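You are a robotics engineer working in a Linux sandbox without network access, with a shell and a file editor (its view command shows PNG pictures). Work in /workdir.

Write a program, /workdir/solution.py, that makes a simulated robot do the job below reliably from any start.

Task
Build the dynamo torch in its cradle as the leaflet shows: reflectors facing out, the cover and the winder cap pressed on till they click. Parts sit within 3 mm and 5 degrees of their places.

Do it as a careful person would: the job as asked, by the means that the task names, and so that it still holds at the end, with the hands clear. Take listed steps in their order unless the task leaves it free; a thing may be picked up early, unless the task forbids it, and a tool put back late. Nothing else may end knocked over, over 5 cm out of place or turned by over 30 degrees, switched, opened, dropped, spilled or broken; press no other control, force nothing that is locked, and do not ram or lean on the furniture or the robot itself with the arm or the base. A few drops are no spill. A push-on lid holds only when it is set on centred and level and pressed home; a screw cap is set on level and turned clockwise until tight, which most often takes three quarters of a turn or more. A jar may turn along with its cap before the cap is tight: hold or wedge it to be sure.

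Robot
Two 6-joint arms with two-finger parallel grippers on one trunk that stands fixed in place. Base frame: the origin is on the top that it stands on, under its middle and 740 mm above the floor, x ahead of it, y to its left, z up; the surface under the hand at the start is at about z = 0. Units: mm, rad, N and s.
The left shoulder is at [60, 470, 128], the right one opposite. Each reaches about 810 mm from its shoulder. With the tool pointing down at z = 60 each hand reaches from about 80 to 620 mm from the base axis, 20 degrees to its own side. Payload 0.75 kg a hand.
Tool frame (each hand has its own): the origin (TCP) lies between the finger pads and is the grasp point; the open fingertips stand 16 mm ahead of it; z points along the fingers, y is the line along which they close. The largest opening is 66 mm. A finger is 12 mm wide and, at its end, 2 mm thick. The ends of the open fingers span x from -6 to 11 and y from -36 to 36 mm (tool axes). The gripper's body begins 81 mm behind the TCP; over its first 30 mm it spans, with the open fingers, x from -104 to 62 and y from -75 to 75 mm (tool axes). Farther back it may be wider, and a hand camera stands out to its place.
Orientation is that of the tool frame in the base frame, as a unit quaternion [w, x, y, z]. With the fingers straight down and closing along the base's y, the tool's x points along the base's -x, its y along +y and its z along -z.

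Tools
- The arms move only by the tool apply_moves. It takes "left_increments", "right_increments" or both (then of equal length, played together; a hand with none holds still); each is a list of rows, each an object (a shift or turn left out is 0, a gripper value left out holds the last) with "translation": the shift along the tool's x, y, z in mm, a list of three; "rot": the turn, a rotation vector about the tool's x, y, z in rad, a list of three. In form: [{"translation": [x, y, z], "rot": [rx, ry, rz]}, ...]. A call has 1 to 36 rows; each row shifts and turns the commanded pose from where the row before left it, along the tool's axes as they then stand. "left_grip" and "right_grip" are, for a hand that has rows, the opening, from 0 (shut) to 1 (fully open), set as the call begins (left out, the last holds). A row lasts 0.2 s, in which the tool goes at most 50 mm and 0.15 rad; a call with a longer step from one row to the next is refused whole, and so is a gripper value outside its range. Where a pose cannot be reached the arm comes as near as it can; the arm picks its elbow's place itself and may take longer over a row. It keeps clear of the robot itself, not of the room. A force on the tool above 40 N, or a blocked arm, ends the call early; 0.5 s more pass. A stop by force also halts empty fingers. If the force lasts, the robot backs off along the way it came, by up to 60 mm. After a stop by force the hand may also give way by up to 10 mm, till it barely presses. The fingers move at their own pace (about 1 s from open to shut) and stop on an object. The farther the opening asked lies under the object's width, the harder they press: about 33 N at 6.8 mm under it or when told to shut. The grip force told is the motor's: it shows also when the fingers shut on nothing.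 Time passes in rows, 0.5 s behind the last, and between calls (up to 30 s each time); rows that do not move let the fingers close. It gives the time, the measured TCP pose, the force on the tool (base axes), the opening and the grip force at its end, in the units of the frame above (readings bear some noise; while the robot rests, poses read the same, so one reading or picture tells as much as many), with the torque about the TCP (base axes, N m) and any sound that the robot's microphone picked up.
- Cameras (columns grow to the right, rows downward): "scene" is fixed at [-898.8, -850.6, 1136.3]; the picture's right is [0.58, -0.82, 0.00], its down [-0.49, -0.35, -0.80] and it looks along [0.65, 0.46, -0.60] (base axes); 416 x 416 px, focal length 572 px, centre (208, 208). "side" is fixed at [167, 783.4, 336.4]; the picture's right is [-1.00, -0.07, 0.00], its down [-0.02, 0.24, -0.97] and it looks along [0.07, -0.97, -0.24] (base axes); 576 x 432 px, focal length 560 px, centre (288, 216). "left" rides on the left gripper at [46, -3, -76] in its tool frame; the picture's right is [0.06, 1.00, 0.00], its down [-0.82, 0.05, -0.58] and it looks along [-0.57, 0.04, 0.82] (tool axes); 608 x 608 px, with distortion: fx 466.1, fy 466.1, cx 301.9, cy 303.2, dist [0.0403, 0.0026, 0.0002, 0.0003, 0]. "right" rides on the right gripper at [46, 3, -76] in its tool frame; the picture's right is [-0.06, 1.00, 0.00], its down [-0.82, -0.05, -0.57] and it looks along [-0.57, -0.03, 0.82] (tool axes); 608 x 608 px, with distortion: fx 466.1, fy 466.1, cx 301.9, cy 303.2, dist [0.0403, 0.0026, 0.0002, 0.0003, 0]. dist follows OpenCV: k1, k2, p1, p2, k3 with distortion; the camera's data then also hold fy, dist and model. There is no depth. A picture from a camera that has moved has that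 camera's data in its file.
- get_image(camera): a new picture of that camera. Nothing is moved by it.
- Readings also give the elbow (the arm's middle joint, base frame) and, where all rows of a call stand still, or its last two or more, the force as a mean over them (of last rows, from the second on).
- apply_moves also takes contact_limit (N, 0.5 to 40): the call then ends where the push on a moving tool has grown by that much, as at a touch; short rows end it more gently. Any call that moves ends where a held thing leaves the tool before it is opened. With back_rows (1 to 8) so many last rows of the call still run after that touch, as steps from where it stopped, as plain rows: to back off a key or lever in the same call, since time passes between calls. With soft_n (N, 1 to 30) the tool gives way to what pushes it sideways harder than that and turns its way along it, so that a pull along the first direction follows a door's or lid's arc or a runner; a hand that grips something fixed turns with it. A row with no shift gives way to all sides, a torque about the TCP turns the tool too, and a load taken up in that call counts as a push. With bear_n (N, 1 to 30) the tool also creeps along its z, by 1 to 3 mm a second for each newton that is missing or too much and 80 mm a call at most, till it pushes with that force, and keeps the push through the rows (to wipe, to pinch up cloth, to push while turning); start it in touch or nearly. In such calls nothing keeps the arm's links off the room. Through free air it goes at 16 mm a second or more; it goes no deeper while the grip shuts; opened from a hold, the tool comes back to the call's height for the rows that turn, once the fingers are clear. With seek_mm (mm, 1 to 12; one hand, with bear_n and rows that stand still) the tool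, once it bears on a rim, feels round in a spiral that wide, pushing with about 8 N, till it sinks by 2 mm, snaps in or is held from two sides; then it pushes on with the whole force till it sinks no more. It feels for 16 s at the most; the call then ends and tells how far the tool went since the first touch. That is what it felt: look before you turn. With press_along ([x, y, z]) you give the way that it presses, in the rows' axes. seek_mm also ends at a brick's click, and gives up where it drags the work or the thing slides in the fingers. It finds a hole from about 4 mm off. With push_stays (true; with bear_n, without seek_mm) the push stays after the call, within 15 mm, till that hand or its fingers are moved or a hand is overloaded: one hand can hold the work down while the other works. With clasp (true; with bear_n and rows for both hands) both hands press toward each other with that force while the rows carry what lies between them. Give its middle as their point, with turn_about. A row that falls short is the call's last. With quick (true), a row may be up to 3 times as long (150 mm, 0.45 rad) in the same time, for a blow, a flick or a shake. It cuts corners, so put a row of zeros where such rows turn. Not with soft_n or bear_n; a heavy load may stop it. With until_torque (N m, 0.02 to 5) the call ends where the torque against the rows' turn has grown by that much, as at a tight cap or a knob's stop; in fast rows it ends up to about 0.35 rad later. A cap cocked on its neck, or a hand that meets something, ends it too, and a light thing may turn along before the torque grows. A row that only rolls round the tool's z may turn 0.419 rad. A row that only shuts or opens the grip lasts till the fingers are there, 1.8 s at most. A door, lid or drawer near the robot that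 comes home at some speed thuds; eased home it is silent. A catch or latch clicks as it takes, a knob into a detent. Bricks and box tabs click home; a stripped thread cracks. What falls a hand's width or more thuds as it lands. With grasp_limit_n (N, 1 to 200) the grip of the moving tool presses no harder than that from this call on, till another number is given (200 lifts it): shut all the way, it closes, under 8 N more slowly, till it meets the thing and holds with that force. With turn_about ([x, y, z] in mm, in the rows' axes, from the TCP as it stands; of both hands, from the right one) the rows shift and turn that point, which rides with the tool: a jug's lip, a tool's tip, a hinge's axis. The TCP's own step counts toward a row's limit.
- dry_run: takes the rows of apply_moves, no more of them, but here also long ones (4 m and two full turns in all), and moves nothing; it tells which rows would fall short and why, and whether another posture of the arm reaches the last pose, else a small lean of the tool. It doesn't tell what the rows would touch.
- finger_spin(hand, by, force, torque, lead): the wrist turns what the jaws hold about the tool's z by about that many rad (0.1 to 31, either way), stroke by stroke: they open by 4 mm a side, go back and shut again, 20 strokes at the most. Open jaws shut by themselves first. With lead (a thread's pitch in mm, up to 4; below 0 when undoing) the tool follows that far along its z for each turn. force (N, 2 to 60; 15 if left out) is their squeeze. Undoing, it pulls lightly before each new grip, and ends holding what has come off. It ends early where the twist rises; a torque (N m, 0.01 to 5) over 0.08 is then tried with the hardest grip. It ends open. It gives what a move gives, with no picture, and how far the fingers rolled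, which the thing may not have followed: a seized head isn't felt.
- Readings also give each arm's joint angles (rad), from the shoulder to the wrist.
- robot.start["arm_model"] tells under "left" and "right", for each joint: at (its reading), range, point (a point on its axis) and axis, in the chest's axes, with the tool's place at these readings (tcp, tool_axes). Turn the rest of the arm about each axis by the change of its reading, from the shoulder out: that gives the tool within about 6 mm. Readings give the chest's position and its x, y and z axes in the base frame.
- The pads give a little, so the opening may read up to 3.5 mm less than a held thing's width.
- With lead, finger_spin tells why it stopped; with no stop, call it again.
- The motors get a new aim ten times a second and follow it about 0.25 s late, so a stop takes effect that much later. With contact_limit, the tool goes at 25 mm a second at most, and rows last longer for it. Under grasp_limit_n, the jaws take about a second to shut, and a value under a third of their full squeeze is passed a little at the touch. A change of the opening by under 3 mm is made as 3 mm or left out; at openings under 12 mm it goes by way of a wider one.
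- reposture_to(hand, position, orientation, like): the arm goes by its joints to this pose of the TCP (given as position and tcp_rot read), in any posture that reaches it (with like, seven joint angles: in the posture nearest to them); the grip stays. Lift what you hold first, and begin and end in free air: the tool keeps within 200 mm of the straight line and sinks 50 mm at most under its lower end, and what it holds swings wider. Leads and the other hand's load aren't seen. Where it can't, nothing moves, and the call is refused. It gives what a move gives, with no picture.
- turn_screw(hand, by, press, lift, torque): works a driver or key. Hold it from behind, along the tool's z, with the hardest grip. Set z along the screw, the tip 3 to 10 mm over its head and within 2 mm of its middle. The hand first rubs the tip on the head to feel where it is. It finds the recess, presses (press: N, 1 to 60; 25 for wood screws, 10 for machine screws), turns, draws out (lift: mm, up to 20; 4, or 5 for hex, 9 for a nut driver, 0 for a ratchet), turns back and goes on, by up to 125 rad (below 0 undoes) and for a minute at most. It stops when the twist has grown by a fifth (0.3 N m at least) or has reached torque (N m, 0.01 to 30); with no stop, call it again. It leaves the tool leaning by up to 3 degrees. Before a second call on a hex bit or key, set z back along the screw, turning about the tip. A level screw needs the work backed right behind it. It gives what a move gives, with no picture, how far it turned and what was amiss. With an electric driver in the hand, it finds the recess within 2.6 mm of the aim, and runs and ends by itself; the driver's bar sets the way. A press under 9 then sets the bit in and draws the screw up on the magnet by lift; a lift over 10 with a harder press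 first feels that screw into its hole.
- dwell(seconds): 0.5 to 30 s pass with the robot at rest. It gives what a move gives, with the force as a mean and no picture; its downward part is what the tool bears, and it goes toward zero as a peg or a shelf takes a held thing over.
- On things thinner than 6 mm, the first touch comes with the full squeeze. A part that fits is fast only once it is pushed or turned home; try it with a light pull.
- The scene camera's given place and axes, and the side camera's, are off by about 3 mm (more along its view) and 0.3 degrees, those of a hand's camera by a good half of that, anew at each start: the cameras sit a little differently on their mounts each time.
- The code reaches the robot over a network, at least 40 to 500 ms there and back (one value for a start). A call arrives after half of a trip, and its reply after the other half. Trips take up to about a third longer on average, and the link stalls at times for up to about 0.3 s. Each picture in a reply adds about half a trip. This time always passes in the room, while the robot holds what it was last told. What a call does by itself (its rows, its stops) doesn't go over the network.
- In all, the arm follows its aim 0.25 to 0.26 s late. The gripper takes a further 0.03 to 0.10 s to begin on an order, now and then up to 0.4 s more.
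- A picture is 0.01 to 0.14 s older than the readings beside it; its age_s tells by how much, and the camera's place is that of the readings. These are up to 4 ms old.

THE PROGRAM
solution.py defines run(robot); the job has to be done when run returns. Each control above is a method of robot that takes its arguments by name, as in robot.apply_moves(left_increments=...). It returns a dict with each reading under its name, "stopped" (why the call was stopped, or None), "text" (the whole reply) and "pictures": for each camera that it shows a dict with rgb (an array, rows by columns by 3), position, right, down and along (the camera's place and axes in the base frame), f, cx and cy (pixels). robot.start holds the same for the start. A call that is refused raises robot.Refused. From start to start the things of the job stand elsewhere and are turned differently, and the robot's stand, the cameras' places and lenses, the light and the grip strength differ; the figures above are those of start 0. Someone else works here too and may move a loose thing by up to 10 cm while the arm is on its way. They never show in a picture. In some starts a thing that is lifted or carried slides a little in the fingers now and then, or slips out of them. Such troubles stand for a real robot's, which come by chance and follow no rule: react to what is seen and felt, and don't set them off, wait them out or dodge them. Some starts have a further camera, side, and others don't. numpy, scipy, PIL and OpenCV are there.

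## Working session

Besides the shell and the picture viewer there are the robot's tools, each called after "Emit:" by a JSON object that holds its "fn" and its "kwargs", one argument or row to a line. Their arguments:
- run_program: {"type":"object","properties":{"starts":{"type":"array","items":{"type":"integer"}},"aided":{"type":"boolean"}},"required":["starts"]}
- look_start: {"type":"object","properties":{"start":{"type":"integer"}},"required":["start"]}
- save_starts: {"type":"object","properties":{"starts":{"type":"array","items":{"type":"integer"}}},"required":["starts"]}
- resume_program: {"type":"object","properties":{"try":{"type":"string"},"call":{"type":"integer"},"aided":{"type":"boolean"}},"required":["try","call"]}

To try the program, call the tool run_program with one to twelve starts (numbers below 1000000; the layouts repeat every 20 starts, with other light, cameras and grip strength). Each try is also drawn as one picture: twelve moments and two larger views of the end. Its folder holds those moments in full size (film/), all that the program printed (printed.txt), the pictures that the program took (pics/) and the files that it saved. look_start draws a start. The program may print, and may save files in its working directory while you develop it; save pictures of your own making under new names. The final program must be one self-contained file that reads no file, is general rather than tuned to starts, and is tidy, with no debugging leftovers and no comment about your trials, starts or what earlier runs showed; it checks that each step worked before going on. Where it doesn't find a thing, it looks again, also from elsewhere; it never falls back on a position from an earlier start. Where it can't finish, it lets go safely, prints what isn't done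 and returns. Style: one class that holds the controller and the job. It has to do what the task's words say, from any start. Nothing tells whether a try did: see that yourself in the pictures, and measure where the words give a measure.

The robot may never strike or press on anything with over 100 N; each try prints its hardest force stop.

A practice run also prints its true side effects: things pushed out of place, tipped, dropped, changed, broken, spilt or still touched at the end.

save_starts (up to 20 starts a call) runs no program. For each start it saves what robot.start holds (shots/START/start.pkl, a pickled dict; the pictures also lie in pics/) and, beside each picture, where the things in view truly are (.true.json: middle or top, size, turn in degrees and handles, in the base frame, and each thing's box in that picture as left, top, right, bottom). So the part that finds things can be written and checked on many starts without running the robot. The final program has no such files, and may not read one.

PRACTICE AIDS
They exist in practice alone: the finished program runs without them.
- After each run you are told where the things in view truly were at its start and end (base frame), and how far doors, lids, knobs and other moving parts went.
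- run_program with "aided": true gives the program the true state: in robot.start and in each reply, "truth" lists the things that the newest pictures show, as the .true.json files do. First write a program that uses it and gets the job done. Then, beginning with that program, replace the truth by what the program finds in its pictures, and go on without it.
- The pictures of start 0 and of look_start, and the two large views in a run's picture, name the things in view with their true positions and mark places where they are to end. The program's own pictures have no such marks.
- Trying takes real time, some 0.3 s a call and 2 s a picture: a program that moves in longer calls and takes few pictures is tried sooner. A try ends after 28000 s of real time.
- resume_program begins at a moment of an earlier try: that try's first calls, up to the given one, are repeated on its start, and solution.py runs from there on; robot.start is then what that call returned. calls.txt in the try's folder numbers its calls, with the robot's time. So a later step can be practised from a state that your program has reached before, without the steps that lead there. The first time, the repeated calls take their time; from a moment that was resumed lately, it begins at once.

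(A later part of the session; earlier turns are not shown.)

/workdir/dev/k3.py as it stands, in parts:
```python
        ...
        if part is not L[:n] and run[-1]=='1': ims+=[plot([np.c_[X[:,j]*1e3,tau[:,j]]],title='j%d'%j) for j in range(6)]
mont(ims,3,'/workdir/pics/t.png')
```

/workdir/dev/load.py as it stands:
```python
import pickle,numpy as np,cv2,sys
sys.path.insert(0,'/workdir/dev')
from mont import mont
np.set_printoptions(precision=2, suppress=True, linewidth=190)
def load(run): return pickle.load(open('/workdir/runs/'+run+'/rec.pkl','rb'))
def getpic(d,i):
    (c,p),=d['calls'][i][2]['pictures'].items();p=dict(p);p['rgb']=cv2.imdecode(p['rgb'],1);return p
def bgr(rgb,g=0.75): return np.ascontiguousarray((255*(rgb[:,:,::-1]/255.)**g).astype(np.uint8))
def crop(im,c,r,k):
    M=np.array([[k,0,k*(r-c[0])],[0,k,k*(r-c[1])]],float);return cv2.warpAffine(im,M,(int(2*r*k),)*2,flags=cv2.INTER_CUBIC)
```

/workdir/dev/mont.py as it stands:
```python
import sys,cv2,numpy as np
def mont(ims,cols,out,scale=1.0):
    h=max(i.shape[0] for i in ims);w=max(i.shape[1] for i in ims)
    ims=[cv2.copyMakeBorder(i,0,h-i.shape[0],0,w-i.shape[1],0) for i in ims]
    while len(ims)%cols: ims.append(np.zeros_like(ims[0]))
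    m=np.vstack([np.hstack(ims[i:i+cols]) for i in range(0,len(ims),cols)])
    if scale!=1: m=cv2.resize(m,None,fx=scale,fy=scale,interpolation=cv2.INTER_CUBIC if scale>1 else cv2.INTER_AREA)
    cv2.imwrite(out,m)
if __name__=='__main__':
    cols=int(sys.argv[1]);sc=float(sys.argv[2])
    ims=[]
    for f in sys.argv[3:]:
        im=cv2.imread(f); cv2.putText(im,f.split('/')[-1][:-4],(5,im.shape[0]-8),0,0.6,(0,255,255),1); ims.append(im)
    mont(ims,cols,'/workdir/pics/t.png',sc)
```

```bash
cd /workdir && cat runs/009_start1/printed.txt | cut -c1-220
```

```text
   13 sight_shell fit 0.88 n 1284 
   16 sight_shell fit 0.74 n 1156 
   19 sight_shell fit 0.88 n 1281 
   22 sight_shell fit 0.81 n 1185 
   25 sight_shell fit 0.88 n 1405 
left offset [-0.    0.19 -0.37 -1.74 -2.79 -2.76] shell [-4.09 15.07  0.    0.    0.    0.61]
   36 sight_shell fit 0.82 n 1107 
   40 sight_shell fit 0.79 n 1009 
   43 sight_shell fit 0.85 n 1335 
   46 sight_shell fit 0.74 n 958 
   49 sight_shell fit 0.69 n 986 
right offset [-0.45  0.63 -0.79 -0.5   1.73  0.15] shell [ 1.3   3.22  0.    0.    0.   -0.86]
== reflector block
left 0.0 0.0
   54 locate fit 0.95 n 246 reflector block suits 0.75 [ 1.61  6.08  0.76  0.05 -0.18 -0.73] z 0.8
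   56 locate fit 0.95 n 283 reflector block suits 0.72 [ 0.2   0.18 -0.32  0.14 -0.17  0.05] z 0.4
   62 measure_load fit 0.93 n 219 [ 1.36  0.17 28.75] [ 0.12 -0.52 -0.01] open 43.3
   65 measure_load fit 0.92 n 216 [ 1.36  0.18 28.8 ] [ 0.09 -0.36  0.01] open 43.3
   shell fit 0.68 n 782 [-0.61  0.58 -0.31 -0.12 -0.14 -0.04]
   peck 0 [ 0.49 -0.83] [ 0.59 -0.67 12.72  0.08 -0.04  0.  ] [ 1.33 -0.09  7.79  0.07  0.09 -0.03] IN 
   peck 1 [-1.65 -1.74] [-1.02 -1.26 13.03  0.12 -0.01 -0.03] [-1.55 -1.8   8.52  0.1  -0.09 -0.01]  
   peck 2 [1.13 1.49] [ 1.3   1.77 13.01  0.07 -0.01  0.02] [ 1.97  2.81  8.63  0.2  -0.11  0.02]  
   peck 3 [0.38 0.83] [ 0.69  0.38 12.52  0.17  0.15  0.01] [-0.29  2.04  7.1   0.06 -0.01 -0.13] IN 
   88 measure_load fit 0.90 n 212 [ 1.47  0.15 28.67] [ 0.18 -0.24  0.1 ] open 43.3
   peck 4 [0.16 1.57] [-0.06  1.56 13.17  0.05  0.03  0.08] [ 0.87  1.04  7.8   0.1  -0.35 -0.03] IN 
   peck 5 [ 1.14 -1.79] [ 1.64 -1.35 13.21  0.16 -0.16 -0.  ] [ 0.53 -2.1   7.31 -0.11  0.28  0.02] IN 
   peck 6 [ 1.29 -1.68] [ 0.66 -1.95 12.74 -0.05  0.18  0.03] [ 0.29 -2.73  7.61 -0.17  0.16 -0.04] IN 
   peck 7 [ 0.83 -1.17] [ 1.   -1.93 12.55 -0.02  0.11  0.02] [ 0.62 -1.13  8.37 -0.01 -0.16 -0.16]  
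   108 measure_load fit 0.90 n 213 [ 1.4   0.16 28.99] [ 0.23 -0.14  0.08] open 43.3
   peck 8 [1.31 0.15] [ 0.78  0.01 13.74 -0.1   0.05 -0.01] [ 2.09  1.74  7.82  0.26 -0.29  0.05] IN 
   peck 9 [-0.72 -0.28] [-0.41  0.3  13.3   0.13 -0.13 -0.03] [ 0.09  0.08  7.73  0.18 -0.46  0.13] IN 
   peck 10 [-1.7  -1.35] [-1.17 -1.84 13.4   0.12 -0.1  -0.14] [-1.68 -1.11  8.12  0.23 -0.24 -0.07] IN 
   peck 11 [0.61 0.53] [ 0.88 -0.09 13.54 -0.11  0.06 -0.03] [ 0.58  0.42  8.03 -0.01  0.11 -0.06] IN 
   124 measure_load fit 0.90 n 211 [ 1.42  0.17 28.85] [ 0.15 -0.2   0.09] open 43.3
   peck 12 [ 0. -0.] [ 0.46  0.03 13.98 -0.01 -0.02 -0.01] [-0.58  0.24  8.67  0.08  0.13 -0.09]  
   peck 13 [0. 0.] [-0.52  0.14 12.97  0.02  0.15 -0.05] [ 0.58  0.17  8.23  0.17 -0.38 -0.01] IN 
   131 down [ 2.45  1.37  6.1   0.42 -0.66 -0.08] F [-0.9, 1.9, 10.6] open 43.3 | 
   132 push 3 [ 2.56  1.23  5.99  0.33 -0.7  -0.01] F [-1.5, 3.7, 2.3] open 43.3 | 
   133 push 6 [ 2.66  1.03  5.99  0.33 -0.71 -0.14] F [-1.6, 4.2, 2.1] open 43.3 | 
   134 push 10 [ 2.68  1.    5.98  0.26 -0.78 -0.06] F [-1.2, 1.6, 5.0] open 43.3 | 
   136 relax [ 2.79  0.8   5.98  0.26 -0.78 -0.08] F [-0.9, 2.7, 0.1] open 43.3 | 
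   137 open [ 2.68  1.    5.98  0.26 -0.78 -0.06] F [-1.2, 3.2, -1.8] open 56.2 | 
   seated fit 0.41 n 84 [-2.13  0.47  1.78  0.06 -2.49 -0.11] {'name': 'reflector block', 'centre': [234.0, 92.0, 32.0], 'size': [21.0, 44.0, 26.0], 'yaw': -91.0, 'tilt': 21, 'foot_top_z': [16.0, 48.0]}
== cell pack
left 0.0 0.0
   143 locate fit 0.78 n 105 cell pack suits 0.86 [ 0.83  5.59  0.26 -0.13 -0.13 -0.63] z 0.3
   145 locate fit 0.82 n 131 cell pack suits 0.85 [-0.4   0.59  0.07  0.11  0.21  0.06] z 0.3
   151 measure_load fit 0.81 n 93 [ 3.15  0.13 28.33] [0.18 0.87 0.11] open 32.8
   154 measure_load fit 0.81 n 93 [ 3.34 -0.02 27.86] [0.52 0.92 0.35] open 32.8
   shell fit 0.63 n 456 [-0.25  0.51 -0.14 -0.14 -0.12 -0.1 ]
   peck 0 [0.04 1.62] [-0.07  0.49  9.47 -0.07 -0.19  0.04] [-0.1   1.24  3.2   0.14 -0.26 -0.03] IN 
   peck 1 [-1.28  1.62] [-1.34  2.34  8.83  0.26 -0.25 -0.06] [-1.17  1.51  3.39  0.05 -0.39  0.08] IN 
   peck 2 [-0.68 -0.28] [-1.31  0.13  9.25 -0.18 -0.13  0.14] [-0.26 -0.23  3.94 -0.02  0.13 -0.16] IN 
   peck 3 [ 1.18 -0.33] [ 0.61 -0.1   8.36  0.05  0.18  0.23] [ 1.78  0.28  7.61  0.21 -0.15 -0.3 ]  
   171 measure_load fit 0.81 n 75 [ 3.23 -0.13 30.74] [0.81 1.67 0.57] open 32.8
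   peck 4 [ 0.18 -1.7 ] [-0.32 -1.52  8.68 -0.1   0.15 -0.  ] [-0.24 -1.46  4.55  0.11 -0.3  -0.  ]  
   peck 5 [0.91 0.14] [0.31 0.26 9.01 0.04 0.05 0.2 ] [ 2.29  1.36  5.08  0.28 -0.43 -0.08]  
   peck 6 [-0.61  1.04] [-0.32  1.67  9.1  -0.02  0.   -0.08] [-0.82  1.21  3.47  0.21 -0.44  0.27] IN 
   peck 7 [-0.71 -0.17] [-1.46 -0.02  8.78 -0.15  0.13  0.24] [-0.17  1.19  3.64  0.15 -0.15  0.15] IN 
   191 measure_load fit 0.80 n 70 [ 3.27 -0.21 30.78] [1.02 1.87 0.7 ] open 32.8
   peck 8 [-1.32 -0.35] [-1.69 -0.34  9.13  0.05  0.07  0.26] [-1.08  0.3   4.01 -0.07 -0.17  0.08] IN 
   peck 9 [-1.07 -0.86] [-0.71  0.53  9.62 -0.1  -0.2  -0.1 ] [-1.19 -0.81  4.41 -0.07 -0.11 -0.08]  
   peck 10 [ 0.9  -0.79] [ 0.5  -0.91  8.55  0.17 -0.02  0.22] [ 0.67 -1.16  4.14  0.11 -0.11  0.05] IN 
   peck 11 [-0.05  1.73] [ 0.31  2.04  9.94  0.1  -0.04 -0.12] [ 0.31  1.76  4.13  0.05 -0.18  0.34] IN 
   213 measure_load fit 0.75 n 62 [ 3.18 -0.22 30.89] [1.11 1.81 0.74] open 32.8
   peck 12 [0. 0.] [-0.15 -1.38  9.27 -0.32  0.06  0.09] [-0.91 -0.01  4.05  0.12 -0.11 -0.03] IN 
   219 down [-1.56 -0.53  1.45  0.13 -0.16 -0.05] F [0.5, -3.3, 2.6] open 32.8 | 
   220 push 3 [-1.53 -0.62  1.46  0.14 -0.2  -0.06] F [2.7, -7.3, 0.8] open 32.8 | 
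   221 push 6 [-1.53 -0.52  1.46  0.15 -0.2  -0.05] F [1.1, -2.7, 1.2] open 32.8 | 
   222 push 10 [-1.4  -0.62  0.56  0.17 -0.25 -0.07] F [1.4, -5.2, 4.0] open 32.8 | 
   224 relax [-1.28 -0.72  0.46  0.17 -0.27 -0.08] F [0.3, -2.0, -1.8] open 32.8 | 
   225 open [-1.39 -0.52  0.46  0.18 -0.26 -0.06] F [0.6, -1.9, -1.5] open 45.6 | 
   seated fit 0.96 n 100 [-1.62 -0.48  0.94 -0.   -0.51  0.22] {'name': 'cell pack', 'centre': [233.0, 70.0, 27.0], 'size': [17.0, 34.0, 22.0], 'yaw': -91.0, 'tilt': 0, 'foot_top_z': [16.0, 38.0]}
== dynamo
left 0.0 -0.0
   231 locate fit 0.67 n 62 dynamo suits 0.66 [-9.1   5.94  0.67  0.07 -0.33  0.  ] z 0.7
   233 locate fit 0.75 n 77 dynamo suits 0.63 [ 0.01 -0.4   0.35 -0.05 -0.33  0.61] z 1.0
   239 measure_load fit 0.81 n 65 [ 1.96  0.17 23.32] [ 0.03 -1.08 -0.05] open 20.3
   242 measure_load fit 0.78 n 62 [ 2.29  0.18 22.52] [-0.03 -0.92 -0.09] open 20.3
   shell fit 0.64 n 325 [-0.71  0.48 -0.56  0.26 -0.24 -0.11]
   peck 0 [-0.86 -0.73] [-1.42 -0.85  8.09  0.    0.13  0.05] [-1.44 -0.42  3.22  0.13 -0.02  0.03] IN 
   peck 1 [ 1.13 -1.47] [ 0.39 -1.37  9.88 -0.08  0.09 -0.01] [ 1.59 -0.33  4.21  0.08 -0.12 -0.01] IN 
   peck 2 [0.36 0.82] [-0.06  1.09  8.59 -0.01  0.09  0.  ] [-0.71  0.91  4.64  0.12 -0.21  0.  ]  
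   peck 3 [-1.12 -1.6 ] [-2.07 -0.91  8.86 -0.23  0.15  0.03] [-0.06 -2.27  4.14  0.04 -0.4  -0.02] IN 
   261 measure_load fit 0.71 n 54 [ 2.57  0.21 22.13] [-0.08 -0.4  -0.15] open 20.3
   peck 4 [-0.81  0.57] [-1.33  0.8   8.93 -0.01  0.03  0.03] [-0.41  0.91  4.06  0.12 -0.2   0.08] IN 
   peck 5 [ 0.22 -1.26] [-0.24 -2.38  7.29 -0.12  0.27 -0.16] [ 1.16 -1.66  4.54 -0.02 -0.26 -0.02]  
   peck 6 [-0.24  0.61] [ 0.13 -0.03  9.23 -0.07 -0.1   0.07] [-0.12  0.77  3.08 -0.04  0.35 -0.02] IN 
   peck 7 [-0.28  0.48] [-0.23  1.24  9.32  0.09  0.33 -0.06] [ 0.41  1.09  3.9   0.01  0.25 -0.01] IN 
   282 measure_load fit 0.69 n 55 [ 2.66  0.21 22.03] [-0.06 -0.09 -0.2 ] open 20.3
   peck 8 [1.68 0.66] [ 2.32  0.7   8.66 -0.05 -0.01  0.02] [ 1.84  0.94  4.6   0.12 -0.24  0.02]  
   peck 9 [-0.39 -1.13] [-0.99 -1.63  8.55 -0.05  0.17 -0.14] [-0.99 -1.74  5.26 -0.01 -0.04 -0.1 ]  
   peck 10 [-0.55  0.04] [-2.5  -0.52  7.23 -0.04  0.38 -0.02] [-0.22 -0.11  4.37  0.04 -0.06  0.01]  
   peck 11 [1.41 0.99] [ 2.03  1.24  8.37  0.04 -0.03 -0.02] [ 2.2   1.13  4.38  0.09 -0.16 -0.04]  
   302 measure_load fit 0.66 n 53 [ 2.67  0.22 22.02] [ 0.   -0.13 -0.26] open 20.3
   peck 12 [-0.  0.] [-0.08  0.12  9.38 -0.05 -0.03  0.09] [ 0.7   0.44  4.13  0.12 -0.41  0.2 ] IN 
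   305 down [ 0.6   0.04  0.63 -0.17  0.1   0.21] F [-3.4, 10.5, -0.2] open 20.3 | 
   306 push 3 [-0.13  0.04  0.02 -0.15  0.19  0.2 ] F [-0.4, 2.1, 0.2] open 20.3 | 
   307 push 6 [ 0.27  0.28 -0.34 -0.03 -0.06  0.2 ] F [0.8, -1.4, 5.1] open 20.3 | 
   308 push 10 [ 0.27  0.38 -0.34 -0.03 -0.07  0.21] F [0.1, 0.6, 8.4] open 20.3 | 
   310 relax [ 0.38  0.28 -0.34 -0.03 -0.08  0.2 ] F [-0.5, 2.9, 1.4] open 20.3 | 
   311 open [ 1.03  0.15 -0.24 -0.12 -0.24  0.29] F [0.4, -1.8, 0.3] open 34.3 | 
   seated fit 0.68 n 50 [ 0.59  0.08 -0.13  0.04 -0.22  0.03] {'name': 'dynamo', 'centre': [233.0, 43.0, 25.0], 'size': [22.0, 22.0, 18.0], 'yaw': -99.0, 'tilt': 0, 'foot_top_z': [16.0, 35.0]}
== small gear
left 0.0 -0.0
   317 locate fit 0.70 n 83 small gear suits 0.95 [-6.5  -4.62 -0.03 -0.02 -0.16 -0.  ] z -0.0
   319 locate fit 0.59 n 72 small gear suits 0.91 [-0.01  0.05  0.48 -0.04 -0.05 -0.  ] z 0.4
   325 measure_load fit 0.56 n 35 [ 0.47  0.08 23.41] [ 0.23 -0.49 -0.  ] open 10.9
   328 measure_load fit 0.53 n 41 [ 2.01  0.18 20.95] [ 0.15 -0.43 -0.01] open 10.5
   shell fit 0.70 n 350 [-0.42  0.46 -0.55  0.28  0.16 -0.03]
   peck 0 [-1.49 -0.95] [-1.07 -1.22 12.38 -0.27  0.18  0.08] [-1.43  0.52  5.77  0.21 -0.06 -0.01] IN 
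   peck 1 [1.08 0.3 ] [ 1.21  0.93 13.36  0.11 -0.02 -0.12] [ 1.53  0.82 10.79  0.14 -0.33  0.04]  
   peck 2 [-1.46 -0.24] [-1.81 -0.44 11.53 -0.02  0.07 -0.06] [-0.52  0.22 10.11  0.19 -0.42  0.05]  
   peck 3 [-0.08 -1.22] [ 0.51  0.08 12.14  0.03  0.    0.16] [-0.18 -0.01 10.75  0.08  0.01  0.02]  
   345 measure_load fit 0.48 n 38 [ 2.04  0.19 20.84] [ 0.1  -0.43 -0.04] open 10.5
   peck 4 [ 0.84 -1.39] [ 0.81 -1.15 13.43 -0.05 -0.01  0.02] [ 1.47 -0.25 11.02  0.29 -0.39 -0.05]  
   peck 5 [-0.39  0.06] [ 0.11 -0.3  12.36  0.08 -0.03 -0.12] [ 0.36 -0.22 10.76  0.05 -0.18  0.07]  
   peck 6 [-0.25  0.31] [-0.04 -0.34 12.63 -0.05  0.05  0.07] [ 0.72  0.18 10.84 -0.01 -0.12  0.  ]  
   peck 7 [0.86 1.64] [ 0.69  1.94 12.06  0.11 -0.11 -0.01] [ 1.78  2.24 10.78  0.08 -0.38 -0.04]  
   361 measure_load fit 0.54 n 43 [ 2.21  0.16 20.56] [ 0.08 -0.25 -0.09] open 10.5
   peck 8 [-0.78  0.53] [-0.79  1.16 11.72 -0.02  0.08  0.01] [-0.34  1.14 10.92 -0.07 -0.05  0.07]  
   peck 9 [ 0.71 -0.75] [ 1.12 -0.85 12.25  0.07 -0.04  0.02] [ 2.01 -0.63 11.08  0.16 -0.26  0.01]  
   peck 10 [-1.79  1.7 ] [-1.71  1.11 12.59 -0.21  0.06  0.03] [-1.77  1.16  7.55  0.03 -0.22 -0.06] IN 
   peck 11 [-0.73 -0.67] [-1.3  -0.12 13.56  0.09 -0.07 -0.14] [ 0.63 -0.24 10.98  0.09 -0.38 -0.03]  
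   377 measure_load fit 0.46 n 35 [ 2.48  0.12 20.27] [ 0.12  0.38 -0.08] open 10.1
   peck 12 [0. 0.] [ 0.17  0.52 12.27 -0.04  0.08 -0.1 ] [ 0.66  0.3  11.39 -0.06 -0.15  0.11]  
   peck 13 [-0.  0.] [-0.64  0.24 13.51  0.06 -0.15  0.07] [ 0.48  0.26 11.45  0.15 -0.41  0.04]  
   peck 14 [-0.  0.] [-0.18 -0.08 13.69 -0.02 -0.01  0.03] [ 1.01  0.21 11.31 -0.02 -0.27  0.09]  
   peck 15 [-0. -0.] [ 0.15 -0.42 12.08 -0.1  -0.1   0.07] [ 0.07  0.07 11.53  0.2  -0.07 -0.11]  
   392 measure_load fit 0.50 n 38 [ 2.64  0.09 20.07] [ 0.22  0.61 -0.09] open 10.1
   peck 16 [0. 0.] [-0.03  0.11 13.1  -0.03  0.23 -0.02] [ 0.56 -0.27 11.57  0.11 -0.26 -0.04]  
   peck 17 [-0.  0.] [ 0.63  0.29 12.4  -0.12 -0.01  0.05] [ 1.61  0.87 11.59  0.18 -0.46  0.05]  
   peck 18 [-0.  0.] [ 0.03 -0.01 11.31 -0.06  0.07  0.03] [ 1.3   0.43 11.37  0.05 -0.43  0.1 ]  
   peck 19 [ 0. -0.] [-0.27 -0.65 11.89 -0.17  0.06  0.07] [ 0.23 -0.39 11.55  0.03 -0.18 -0.01]  
   415 measure_load fit 0.43 n 33 [ 2.46  0.12 20.01] [ 0.19  0.15 -0.09] open 10.1
   peck 20 [0. 0.] [ 0.28  0.55 12.84  0.01 -0.07  0.07] [ 1.95  0.75 11.59  0.04 -0.56  0.14]  
   peck 21 [0. 0.] [-0.06 -0.13 11.6  -0.21  0.04  0.14] [-0.32  0.77 10.75  0.11 -0.03  0.04]  
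   425 down [-1.09  0.65  1.95  0.19  0.03 -0.03] F [0.6, 0.2, 5.5] open 10.1 | 
   426 push 3 [-0.99  0.65  1.95  0.19  0.01 -0.03] F [-1.1, 2.1, 3.7] open 10.1 | 
   427 push 6 [-1.09  0.75  1.95  0.19  0.02 -0.02] F [-0.3, 2.0, 4.4] open 10.1 | 
   428 push 10 [-1.1   0.75  1.85  0.19  0.03 -0.02] F [1.9, -2.4, 9.4] open 10.1 | 
   430 relax [-0.99  0.67  1.86  0.27  0.05 -0.1 ] F [-0.5, 2.1, 1.5] open 10.1 | 
   431 open [-1.2   1.    1.87  0.36  0.1  -0.14] F [-1.4, 1.7, -0.6] open 23.4 | 
   seated fit 0.66 n 88 [-0.92  0.83  2.04 -0.19  0.04  0.  ] {'name': 'small gear', 'centre': [234.0, 23.0, 36.0], 'size': [33.0, 33.0, 14.0], 'yaw': -110.0, 'tilt': 0, 'foot_top_z': [29.0, 43.0]}
== drive gear
right 0.0 0.0
   439 locate fit 0.71 n 157 drive gear suits 0.97 [  0.21  -1.15   0.31   0.03   0.02 -15.68] z 0.3
   441 locate fit 0.62 n 144 drive gear suits 0.97 [  0.01  -0.05  -0.38  -0.1    0.14 -13.71] z -0.1
   447 measure_load fit 0.45 n 64 [ 2.99 -0.08 31.19] [-0.01  0.57 -0.21] open 9.4
   450 measure_load fit 0.49 n 72 [ 3.   -0.15 31.26] [-0.19  0.97 -0.42] open 9.4
   shell fit 0.66 n 216 [ 0.    0.29 -0.09  0.1  -0.26 -0.01]
   peck 0 [1.6  0.04] [ 1.78 -0.32 10.77 -0.16 -0.08  0.11] [ 1.82 -0.13  9.16 -0.02  0.02 -0.06]  
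   peck 1 [ 1.71 -1.51] [ 2.08 -0.9  11.58  0.01 -0.22 -0.03] [ 0.96 -0.42  8.95  0.2   0.32 -0.03]  
   peck 2 [ 0.39 -0.44] [ 0.59 -1.15 11.97 -0.16 -0.03  0.3 ] [-0.57 -0.04  6.34  0.09  0.03  0.21] IN 
   peck 3 [ 1.09 -1.17] [ 0.38 -0.94 11.06  0.01  0.14 -0.04] [ 0.41 -0.82  8.75  0.05  0.24 -0.05]  
   469 measure_load fit 0.49 n 70 [ 3.1  -0.09 31.07] [-0.29  1.06 -0.28] open 9.4
   peck 4 [1.34 0.16] [ 1.64  0.01 12.16  0.07  0.05 -0.1 ] [ 0.35 -0.11  8.43 -0.05  0.24  0.36]  
   peck 5 [ 1.45 -0.08] [ 1.05  0.38 12.66  0.06  0.04  0.18] [ 1.62 -0.58  9.15 -0.09  0.12  0.02]  
   peck 6 [-0.25  1.04] [-0.86  0.57 12.64 -0.06  0.08  0.02] [-0.99  0.7   6.62  0.02 -0.05  0.09] IN 
   peck 7 [ 1.74 -0.47] [ 1.9  -0.11 12.27  0.03 -0.05  0.02] [0.71 0.16 9.14 0.2  0.46 0.04]  
   487 measure_load fit 0.53 n 64 [ 2.07 -0.19 31.42] [-0.19  0.21 -0.22] open 6.6
   peck 8 [1.69 1.54] [ 1.53  2.16 12.08  0.14  0.08  0.07] [1.39 1.71 9.17 0.06 0.34 0.  ]  
   peck 9 [-1.16  0.39] [-1.89  0.44 12.86  0.07  0.06  0.11] [-0.51  0.48  6.76  0.08 -0.11  0.11] IN 
   peck 10 [0.74 1.59] [ 0.94  1.69 11.48  0.04 -0.08  0.  ] [ 1.14  1.45  8.87 -0.04  0.09 -0.08]  
   peck 11 [ 0.6  -1.32] [ 0.41 -1.16 11.48 -0.05  0.08 -0.06] [ 0.19 -0.95  8.37  0.15  0.27  0.02]  
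   506 measure_load fit 0.47 n 55 [ 2.08 -0.13 31.26] [-0.14 -0.08  0.08] open 6.6
   peck 12 [-0. -0.] [ 0.19  0.79 11.93  0.08 -0.09 -0.05] [-0.13  0.09  5.91 -0.07  0.14 -0.13] IN 
   512 down [-0.47  0.19  1.39 -0.04  0.21 -0.13] F [0.1, 1.8, 3.9] open 6.6 | 
   513 push 3 [-0.31 -0.03  0.39 -0.08  0.11 -0.12] F [-0.5, -1.8, 0.3] open 6.6 | 
   514 push 6 [-0.3  -0.52  0.59 -0.25  0.11 -0.18] F [1.2, 2.3, 3.2] open 6.6 | 
   515 push 10 [-0.17 -0.5  -0.11 -0.21  0.06 -0.15] F [2.3, 5.0, 8.7] open 6.6 | 
   517 relax [-0.18 -0.4  -0.11 -0.21  0.07 -0.16] F [0.3, -1.1, 2.0] open 6.6 | 
   518 open [-0.18 -0.4  -0.11 -0.21  0.07 -0.16] F [0.3, -0.6, 0.0] open 19.9 | 
   seated fit 0.73 n 154 [-0.19 -0.06 -0.02  0.09 -0.06 -0.36] {'name': 'drive gear', 'centre': [232.0, -5.0, 52.0], 'size': [42.0, 42.0, 30.0], 'yaw': -91.0, 'tilt': 0, 'foot_top_z': [37.0, 67.0]}
== cover
right 0.0 0.0
   525 locate fit 0.80 n 125 cover suits 0.91 [-0.12  1.46 -0.69 -0.01 -0.17 -1.43] z -0.7
   527 locate fit 0.74 n 115 cover suits 0.91 [0.07 0.01 0.34 0.05 0.08 0.03] z -0.3
   534 measure_load fit 0.54 n 71 [ 0.92 -0.12 25.43] [-0.05  0.02  0.38] open 55.0
   538 measure_load fit 0.26 n 34 [ 0.93 -1.33 26.25] [-0.18 -0.01  0.27] open 55.0
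   peck 0 [1.1  1.11] [ 1.08  1.86  8.93 -0.07  0.11  0.09] [1.2  2.17 8.41 0.15 0.43 0.12]  
   peck 1 [ 0.06 -0.77] [ 0.36 -0.64  9.13  0.12  0.05  0.1 ] [-0.39 -0.87  7.71  0.11  0.38  0.07]  
   peck 2 [-1.61 -0.42] [-1.19 -0.38  8.84 -0.07 -0.21 -0.06] [-2.35 -0.47  6.6   0.02  0.12 -0.14]  
   peck 3 [-0.33 -1.64] [-0.48 -0.87  7.24  0.1  -0.23 -0.04] [-0.77 -0.68  6.02  0.11 -0.06 -0.08]  
   557 measure_load fit 0.54 n 68 [ 2.47 -0.4  28.88] [-0.18  0.53 -0.35] open 55.0
   peck 4 [-1.62  1.8 ] [-1.94  2.51  9.11  0.01  0.26 -0.23] [-2.43  2.77  6.4   0.16  0.42 -0.19]  
   peck 5 [ 0.55 -0.96] [ 0.31 -0.43  7.74  0.16  0.05 -0.17] [ 0.04 -1.13  4.33  0.02  0.02  0.12]  
   peck 6 [-0.23  1.71] [-0.21  2.44  7.33 -0.18 -0.   -0.12] [-1.53  2.91  6.51  0.21  0.22  0.18]  
   peck 7 [1.43 1.24] [ 1.56  1.08  8.05 -0.03 -0.13 -0.04] [ 0.05  1.    6.12  0.09  0.46 -0.03]  
   575 measure_load fit 0.69 n 87 [ 1.75 -0.1  29.99] [-0.06 -0.71  0.14] open 55.0
   peck 8 [-0.39 -0.03] [-0.48 -0.43 10.99 -0.06 -0.08 -0.04] [-1.12 -0.09  4.36  0.08  0.33  0.06]  
   peck 9 [ 0.64 -1.58] [ 1.96 -1.99  8.72 -0.1  -0.32 -0.11] [-0.84 -1.39  3.96  0.21  0.4  -0.03]  
   peck 10 [ 0.2  -0.82] [-0.42 -1.27  7.68  0.05  0.18  0.06] [-1.42 -1.04  4.56  0.16  0.53  0.06]  
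   peck 11 [ 1.37 -1.57] [ 0.77 -1.85  8.99  0.04  0.2   0.06] [ 0.19 -1.63  4.27  0.1   0.33  0.07]  
   596 measure_load fit 0.67 n 85 [ 1.64 -0.02 30.17] [-0.09 -0.93  0.21] open 55.0
   peck 12 [0. 0.] [ 0.4   0.15  8.9  -0.02  0.04  0.02] [ 0.46  0.45  1.89 -0.   -0.25 -0.  ] IN 
   600 down [-0.68  0.61  1.77 -0.03  0.02 -0.05] F [4.6, 12.5, 1.4] open 55.0 | 
   601 push 3 [ 0.03  0.29  1.98 -0.09 -0.17 -0.04] F [-4.6, -12.0, -1.9] open 55.0 | 
   602 push 6 [ 0.2   0.34  2.09 -0.18 -0.48 -0.05] F [-4.7, -11.4, 1.7] open 55.0 | 
   603 push 10 [ 0.24  0.33  1.6  -0.2  -0.54 -0.05] F [-3.9, -10.2, 3.8] open 55.0 | 
   604 push 15 [ 0.4   0.17  1.   -0.14 -0.65  0.03] F [-3.6, -7.3, 9.4] open 55.0 | 
   605 push 20 [ 0.43  0.29  0.6  -0.11 -0.69  0.04] F [-0.4, -1.3, 14.8] open 55.0 | 
   606 push 25 [ 0.23  0.18  0.2  -0.12 -0.68  0.05] F [2.8, 8.9, 22.4] open 55.0 | heard: snap
   607 push 30 [ 0.34  0.18  0.1  -0.12 -0.71  0.05] F [-1.4, -3.2, 24.6] open 55.0 | 
   609 relax [ 0.47  0.43  0.4  -0.03 -0.77  0.09] F [-2.1, -4.1, -1.6] open 55.0 | 
   610 open [ 2.06  0.31  0.43 -0.13 -1.13  0.06] F [-2.1, -8.7, -2.5] open 65.9 | 
   seated fit 0.92 n 132 [ 0.02  0.97  0.42  0.24 -0.15  0.02] {'name': 'torch cover', 'centre': [234.0, 38.0, 35.0], 'size': [140.0, 56.0, 27.0], 'yaw': -91.0, 'tilt': 0, 'foot_top_z': [22.0, 49.0]}
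== winder
right 0.0 0.0
   617 locate fit 0.64 n 95 winder suits 0.95 [-0.25  0.59  0.48 -0.03  0.2  -0.46] z 0.5
   619 locate fit 0.61 n 94 winder suits 0.92 [-0.04  0.15  0.14 -0.02  0.15 -0.11] z 0.6
   625 measure_load fit 0.56 n 74 [ 2.14 -0.21 19.42] [-0.12 -0.3   0.28] open 18.3
   629 measure_load fit 0.65 n 85 [ 2.31 -0.02 18.03] [-0.07 -2.55  0.21] open 17.9
   shell fit 1.00 n 119 [ 0.    0.66 -0.01 -0.09 -0.27 -0.06]
   peck 0 [ 0.14 -0.56] [-0.46 -0.2  15.01  0.14  0.09  0.11] [ 0.45  0.27 10.3  -0.01  0.31 -0.21] IN 
   peck 1 [-0.47 -0.45] [-0.07 -1.23 14.31 -0.25 -0.09  0.21] [-0.6   0.21 11.39  0.18  0.18  0.01]  
   peck 2 [1.75 0.48] [ 2.51  0.46 15.94  0.09 -0.2  -0.03] [ 1.42 -0.62 12.21 -0.05  0.15 -0.07]  
   peck 3 [ 0.63 -0.61] [ 0.91 -0.55 15.02 -0.16 -0.09 -0.33] [ 0.54  0.42  9.6   0.13  0.02 -0.05] IN 
   650 measure_load fit 0.64 n 83 [ 2.3  -0.01 17.95] [-0.05 -2.66  0.19] open 17.9
   peck 4 [ 0.65 -1.36] [ 0.51 -1.32 15.6  -0.05  0.18  0.01] [ 0.64 -0.56 11.69  0.14  0.32 -0.01]  
   peck 5 [-1.61  1.26] [-1.41  0.77 15.39  0.08 -0.13  0.08] [-1.68  0.89  9.96 -0.09  0.04  0.01] IN 
   peck 6 [-1.77  1.72] [-1.59  0.98 15.18 -0.17 -0.19  0.02] [-1.54  1.68  8.37 -0.11 -0.4   0.13] IN 
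   peck 7 [1.18 1.03] [ 0.68  0.77 14.4  -0.07  0.13 -0.07] [ 1.24  1.19 11.79 -0.03 -0.09 -0.06]  
   667 measure_load fit 0.66 n 86 [ 2.21  0.02 17.46] [-0.05 -3.91  0.1 ] open 17.9
   peck 8 [-1.63 -1.05] [-1.3  -1.09 14.45  0.11 -0.11  0.05] [-1.79 -1.01 12.04  0.12  0.16  0.09]  
   peck 9 [ 1.26 -0.24] [ 1.1  -0.09 15.57  0.2   0.07 -0.19] [ 0.76 -0.44 12.05  0.16  0.2   0.16]  
   peck 10 [ 0.46 -1.36] [ 0.59 -1.47 15.37  0.04 -0.1   0.07] [-1.86 -0.69 12.03  0.19  0.62 -0.02]  
   peck 11 [-1.13 -0.01] [-2.1  -0.25 14.94 -0.    0.16 -0.05] [-2.61 -0.62 12.13 -0.08  0.2   0.32]  
   691 measure_load fit 0.67 n 85 [ 2.31 -0.01 17.86] [-0.05 -2.93  0.17] open 17.9
   peck 12 [0. 0.] [ 0.06  0.04 14.88 -0.14 -0.04 -0.13] [-0.94  0.73  7.55 -0.03 -0.06  0.  ] IN 
   697 down [-2.83  1.    2.01  0.06  0.48 -0.06] F [0.9, 3.5, 9.2] open 17.9 | 
   698 push 3 [-2.93  0.99  2.01  0.06  0.48 -0.05] F [-0.7, -1.1, 3.6] open 17.9 | 
   699 push 6 [-2.94  1.    2.01  0.07  0.52 -0.05] F [-1.7, -5.2, 4.3] open 17.9 | 
   700 push 10 [-2.94  1.    2.01  0.07  0.52 -0.05] F [-0.6, -0.9, 7.5] open 17.9 | 
   702 relax [-2.94  1.1   2.11  0.06  0.49 -0.06] F [-2.7, -5.8, -1.5] open 17.9 | 
   703 open [-2.6   0.89  2.01  0.02  0.39 -0.05] F [-3.0, -6.6, -2.3] open 31.2 | 
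   seated fit 0.83 n 115 [-2.22  1.44  1.37 -0.49  1.06 -0.13] {'name': 'torch winder', 'centre': [234.0, 21.0, 62.0], 'size': [66.0, 19.0, 26.0], 'yaw': -91.0, 'tilt': 1, 'foot_top_z': [49.0, 76.0]}
== winder cap
right 0.0 -0.0
   709 locate fit 0.91 n 41 winder cap suits 0.97 [ 0.91  0.16  0.24  0.04 -0.07 -0.  ] z 0.2
   711 locate fit 0.91 n 41 winder cap suits 0.97 [-0.49 -0.38  0.04  0.03 -0.12 -0.  ] z 0.3
   719 measure_load fit 0.83 n 20 [ 1.05 -0.18 19.57] [ 0.04 -0.74  0.  ] open 14.8
   722 measure_load fit 0.87 n 20 [ 1.26 -0.21 19.24] [ 0.05 -0.55  0.  ] open 14.8
   shell fit 1.00 n 125 [ 0.    0.54 -0.22 -0.08 -0.26 -0.05]
   peck 0 [0.45 1.43] [ 0.82  1.14  8.06 -0.05 -0.33  0.03] [-1.02  1.23  6.82  0.07  0.35  0.01]  
   peck 1 [ 0.99 -0.99] [ 2.01 -0.84  8.17 -0.1  -0.2  -0.15] [ 0.19  0.02  6.53  0.19  0.35 -0.11]  
   peck 2 [-0.72  1.34] [-0.45  1.88  9.05 -0.11 -0.14 -0.09] [-1.97  2.41  6.7   0.09  0.45 -0.09]  
   peck 3 [-1.78  1.16] [-1.76  0.87  8.83 -0.05 -0.03 -0.08] [-2.37  1.49  2.91  0.06 -0.04  0.12] IN 
   742 measure_load fit 0.83 n 19 [ 1.45 -0.18 19.  ] [ 0.05 -0.22  0.  ] open 14.8
   peck 4 [ 1.07 -0.12] [ 1.05  0.61  8.61  0.01 -0.05 -0.05] [-0.82  1.25  6.66  0.26  0.68 -0.05]  
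   peck 5 [-0.71 -0.8 ] [-0.54 -1.07  8.41 -0.11 -0.19  0.15] [-2.95 -0.33  6.85  0.17  0.64 -0.08]  
   peck 6 [-0.88 -0.2 ] [-0.9  -0.09  7.5   0.1  -0.1  -0.23] [-2.28 -0.57  4.37  0.01  0.19  0.04]  
   peck 7 [0.02 0.19] [-0.43 -0.28 10.11  0.13 -0.01  0.17] [-1.    0.04  3.87 -0.02  0.44 -0.16] IN 
   760 measure_load fit 0.91 n 21 [ 1.59 -0.15 18.83] [ 0.03 -0.01  0.  ] open 14.8
   peck 8 [1.78 1.05] [ 1.19  2.65  8.38  0.35  0.13 -0.06] [-0.55  1.71  7.13  0.1   0.87  0.06]  
   peck 9 [0.44 1.76] [ 0.69  1.99  8.08 -0.06 -0.1  -0.18] [-1.18  2.03  7.14 -0.06  0.41  0.23]  
   peck 10 [-1.02 -1.22] [-1.51 -0.8   9.37 -0.17  0.12  0.2 ] [-1.66 -0.95  3.25 -0.03 -0.02 -0.  ] IN 
   peck 11 [ 0.41 -1.64] [ 0.27 -1.46  7.99  0.04 -0.11  0.05] [-1.89 -0.94  7.24  0.27  0.6   0.07]  
   779 measure_load fit 0.75 n 18 [ 1.3  -0.26 19.22] [ 0.04 -0.13  0.  ] open 14.8
   peck 12 [-0.  0.] [0.08 0.51 7.98 0.07 0.16 0.11] [-1.57  0.82  4.94  0.2   0.57 -0.21]  
   peck 13 [-0.  0.] [ 1.32 -0.55  7.42 -0.22 -0.46 -0.09] [-2.15  0.78  6.54  0.12  0.53 -0.11]  
   peck 14 [0. 0.] [-0.23 -0.04  8.79 -0.08 -0.04 -0.09] [-2.25  0.61  6.63  0.21  0.81 -0.09]  
   peck 15 [-0. -0.] [ 0.55  0.    9.09 -0.01 -0.01 -0.09] [-1.05  0.62  6.85  0.18  0.51 -0.09]  
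   800 measure_load fit 0.87 n 20 [ 1.13 -0.17 19.4 ] [ 0.06 -0.47  0.  ] open 14.8
   peck 16 [-0. -0.] [-0.04 -0.14  8.98 -0.05  0.07  0.08] [-1.   -0.01  6.45  0.1   0.52 -0.02]  
   peck 17 [ 0. -0.] [-2.02  0.34  9.64  0.02  0.58 -0.08] [ 0.31 -0.21  3.38  0.01 -0.06  0.03] IN 
   809 down [-0.75  0.71  1.84  0.16  0.31 -0.02] F [1.3, 2.8, 4.4] open 14.8 | 
   810 push 3 [-0.41  0.51  1.85  0.12  0.22 -0.01] F [-0.4, 3.4, 3.0] open 14.8 | 
   811 push 6 [-0.17  0.32  1.76  0.13  0.11  0.03] F [-0.7, -1.2, 3.5] open 14.8 | 
   812 push 10 [-0.41  0.53  1.65  0.17  0.22  0.02] F [1.5, 5.0, 8.6] open 14.8 | 
   813 push 15 [-0.3   0.43  1.55  0.16  0.19  0.03] F [1.7, 5.7, 11.6] open 14.8 | 
   814 push 20 [-0.18  0.2   1.35  0.09  0.16  0.01] F [1.4, 4.5, 16.1] open 14.8 | 
   815 push 25 [-0.49  0.2   0.35  0.09  0.17  0.02] F [-0.6, 1.6, 21.5] open 14.8 | heard: snap
   816 push 30 [-0.38  0.2   0.25  0.08  0.15  0.02] F [1.5, 5.1, 27.0] open 14.8 | 
   818 relax [-0.39  0.42  0.75  0.15  0.17  0.03] F [-1.2, -3.2, 0.6] open 14.8 | 
   819 open [0.07 0.21 0.76 0.09 0.01 0.03] F [-1.2, -4.6, -1.5] open 27.7 | 
   seated fit 0.89 n 40 [-1.15  1.    1.73  0.35  0.39 -0.  ] {'name': 'winder cap', 'centre': [233.0, -5.0, 67.0], 'size': [16.0, 16.0, 11.0], 'yaw': -92.0, 'tilt': 0, 'foot_top_z': [61.0, 72.0]}
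time 973.3 824
```

View /workdir/runs/009_start1/film.png

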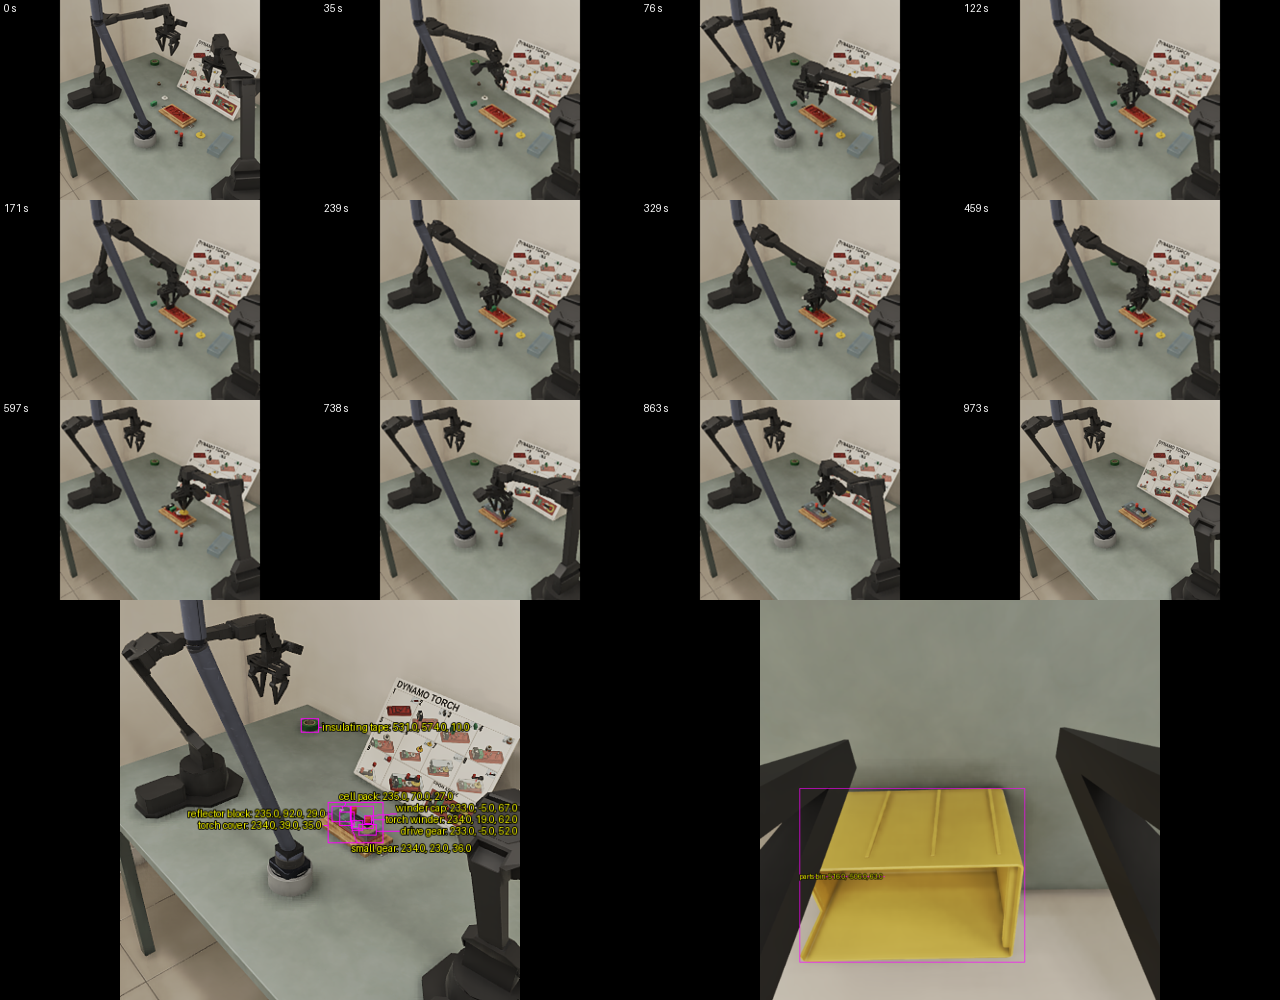

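```bash
cd /workdir/dev && cat > q1.py <<'EOF'
from load import *
d=load(sys.argv[1]);ims=[]
for n in map(int,sys.argv[2:]):
    im=bgr(getpic(d,n-1)['rgb'],.8);cv2.putText(im,str(n),(5,600),0,.7,(0,255,255),2);ims.append(im)
mont(ims,3,'/workdir/pics/t.png',0.85 if len(ims)>6 else 1)
EOF
python3 q1.py 009_start1 319 325 328 441 447 450
```

```text
(no output)
```

View /workdir/pics/t.png

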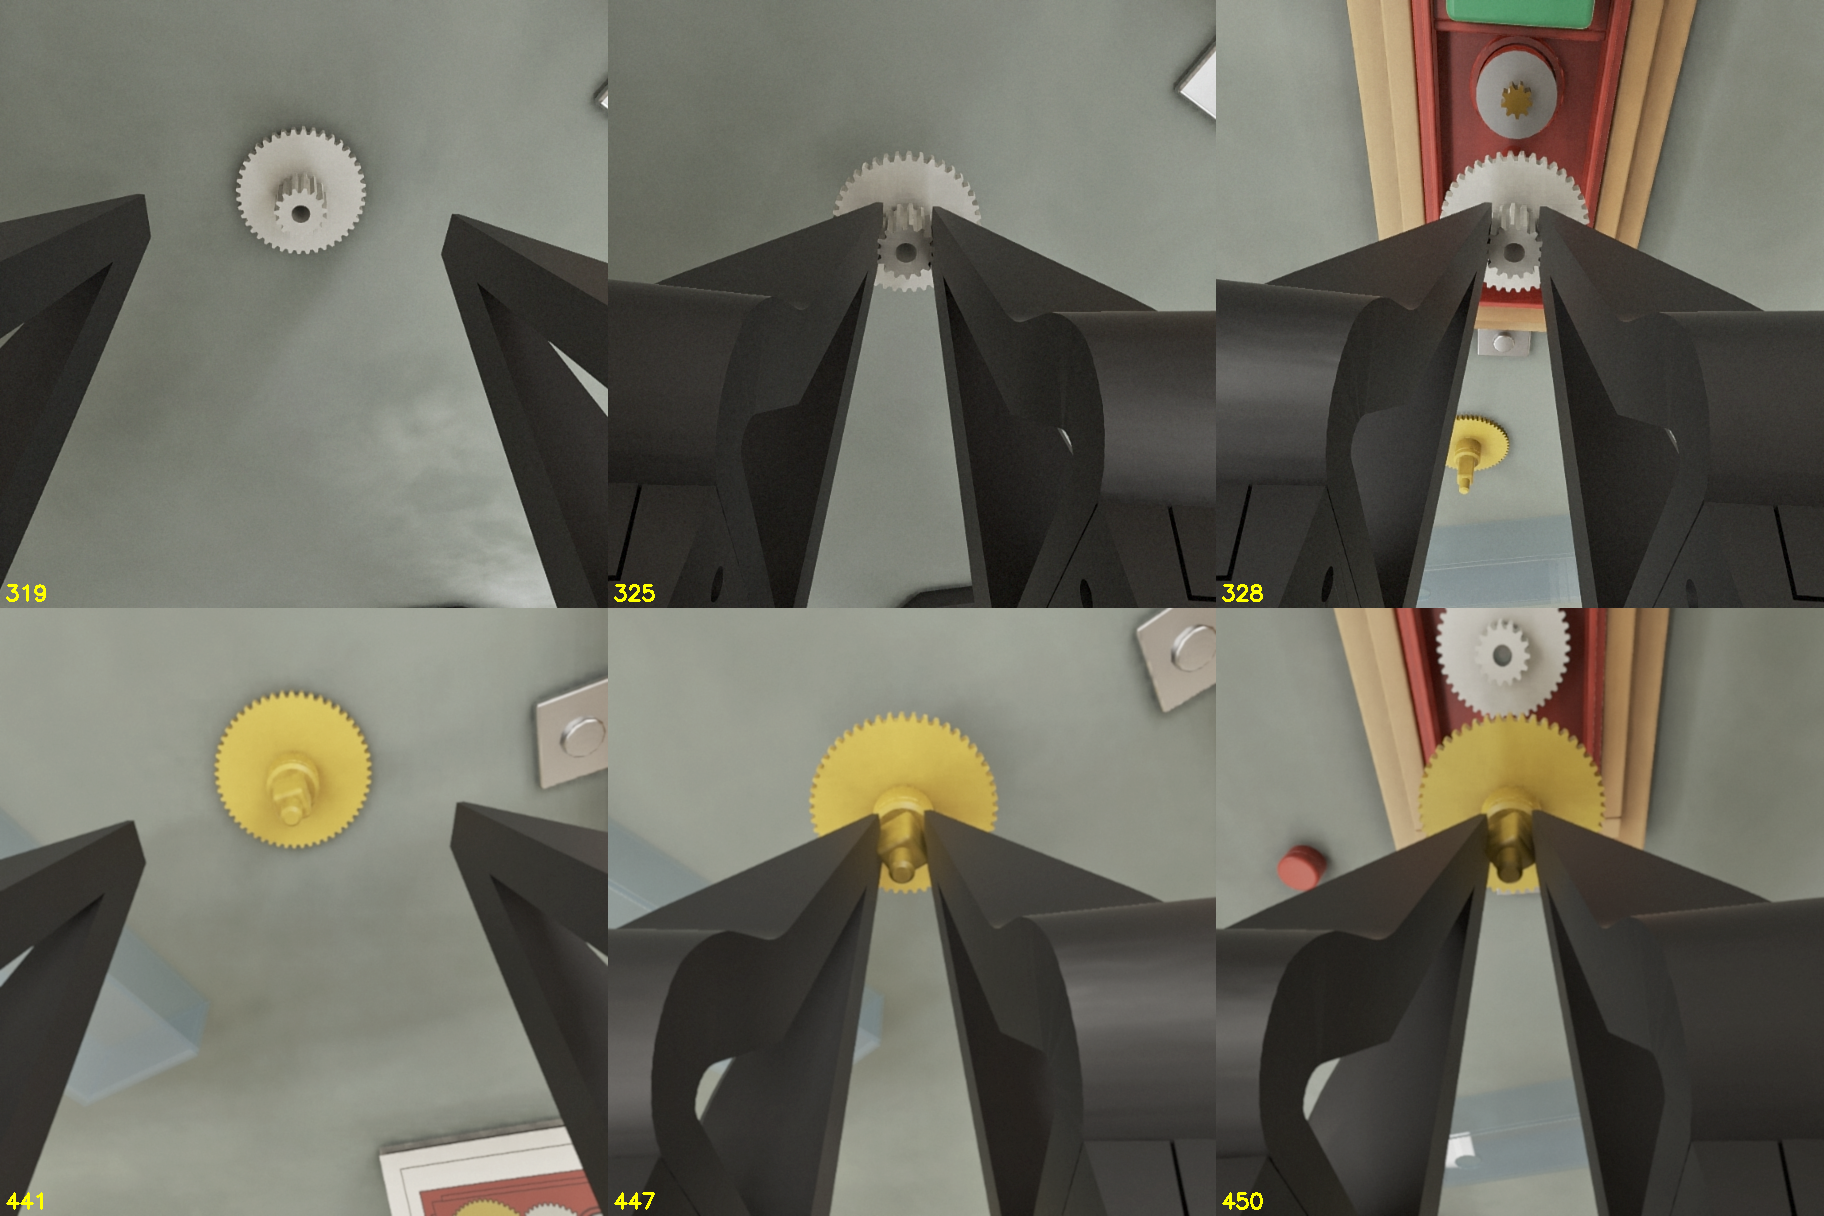

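```bash
cd /workdir/dev && grep -n get_image ../runs/009_start1/calls.txt | awk '{printf $1" "}' | cut -d: -f1- | tr ' ' '\n' | cut -d: -f1 | tail -32 | tr '\n' ' '; python3 q1.py 009_start1 525 534 538 596 608 629 701 722 822
```

```text
506 516 521 525 527 534 538 557 575 596 608 613 617 619 625 629 650 667 691 701 706 709 711 719 722 742 760 779 800 817 822  
```

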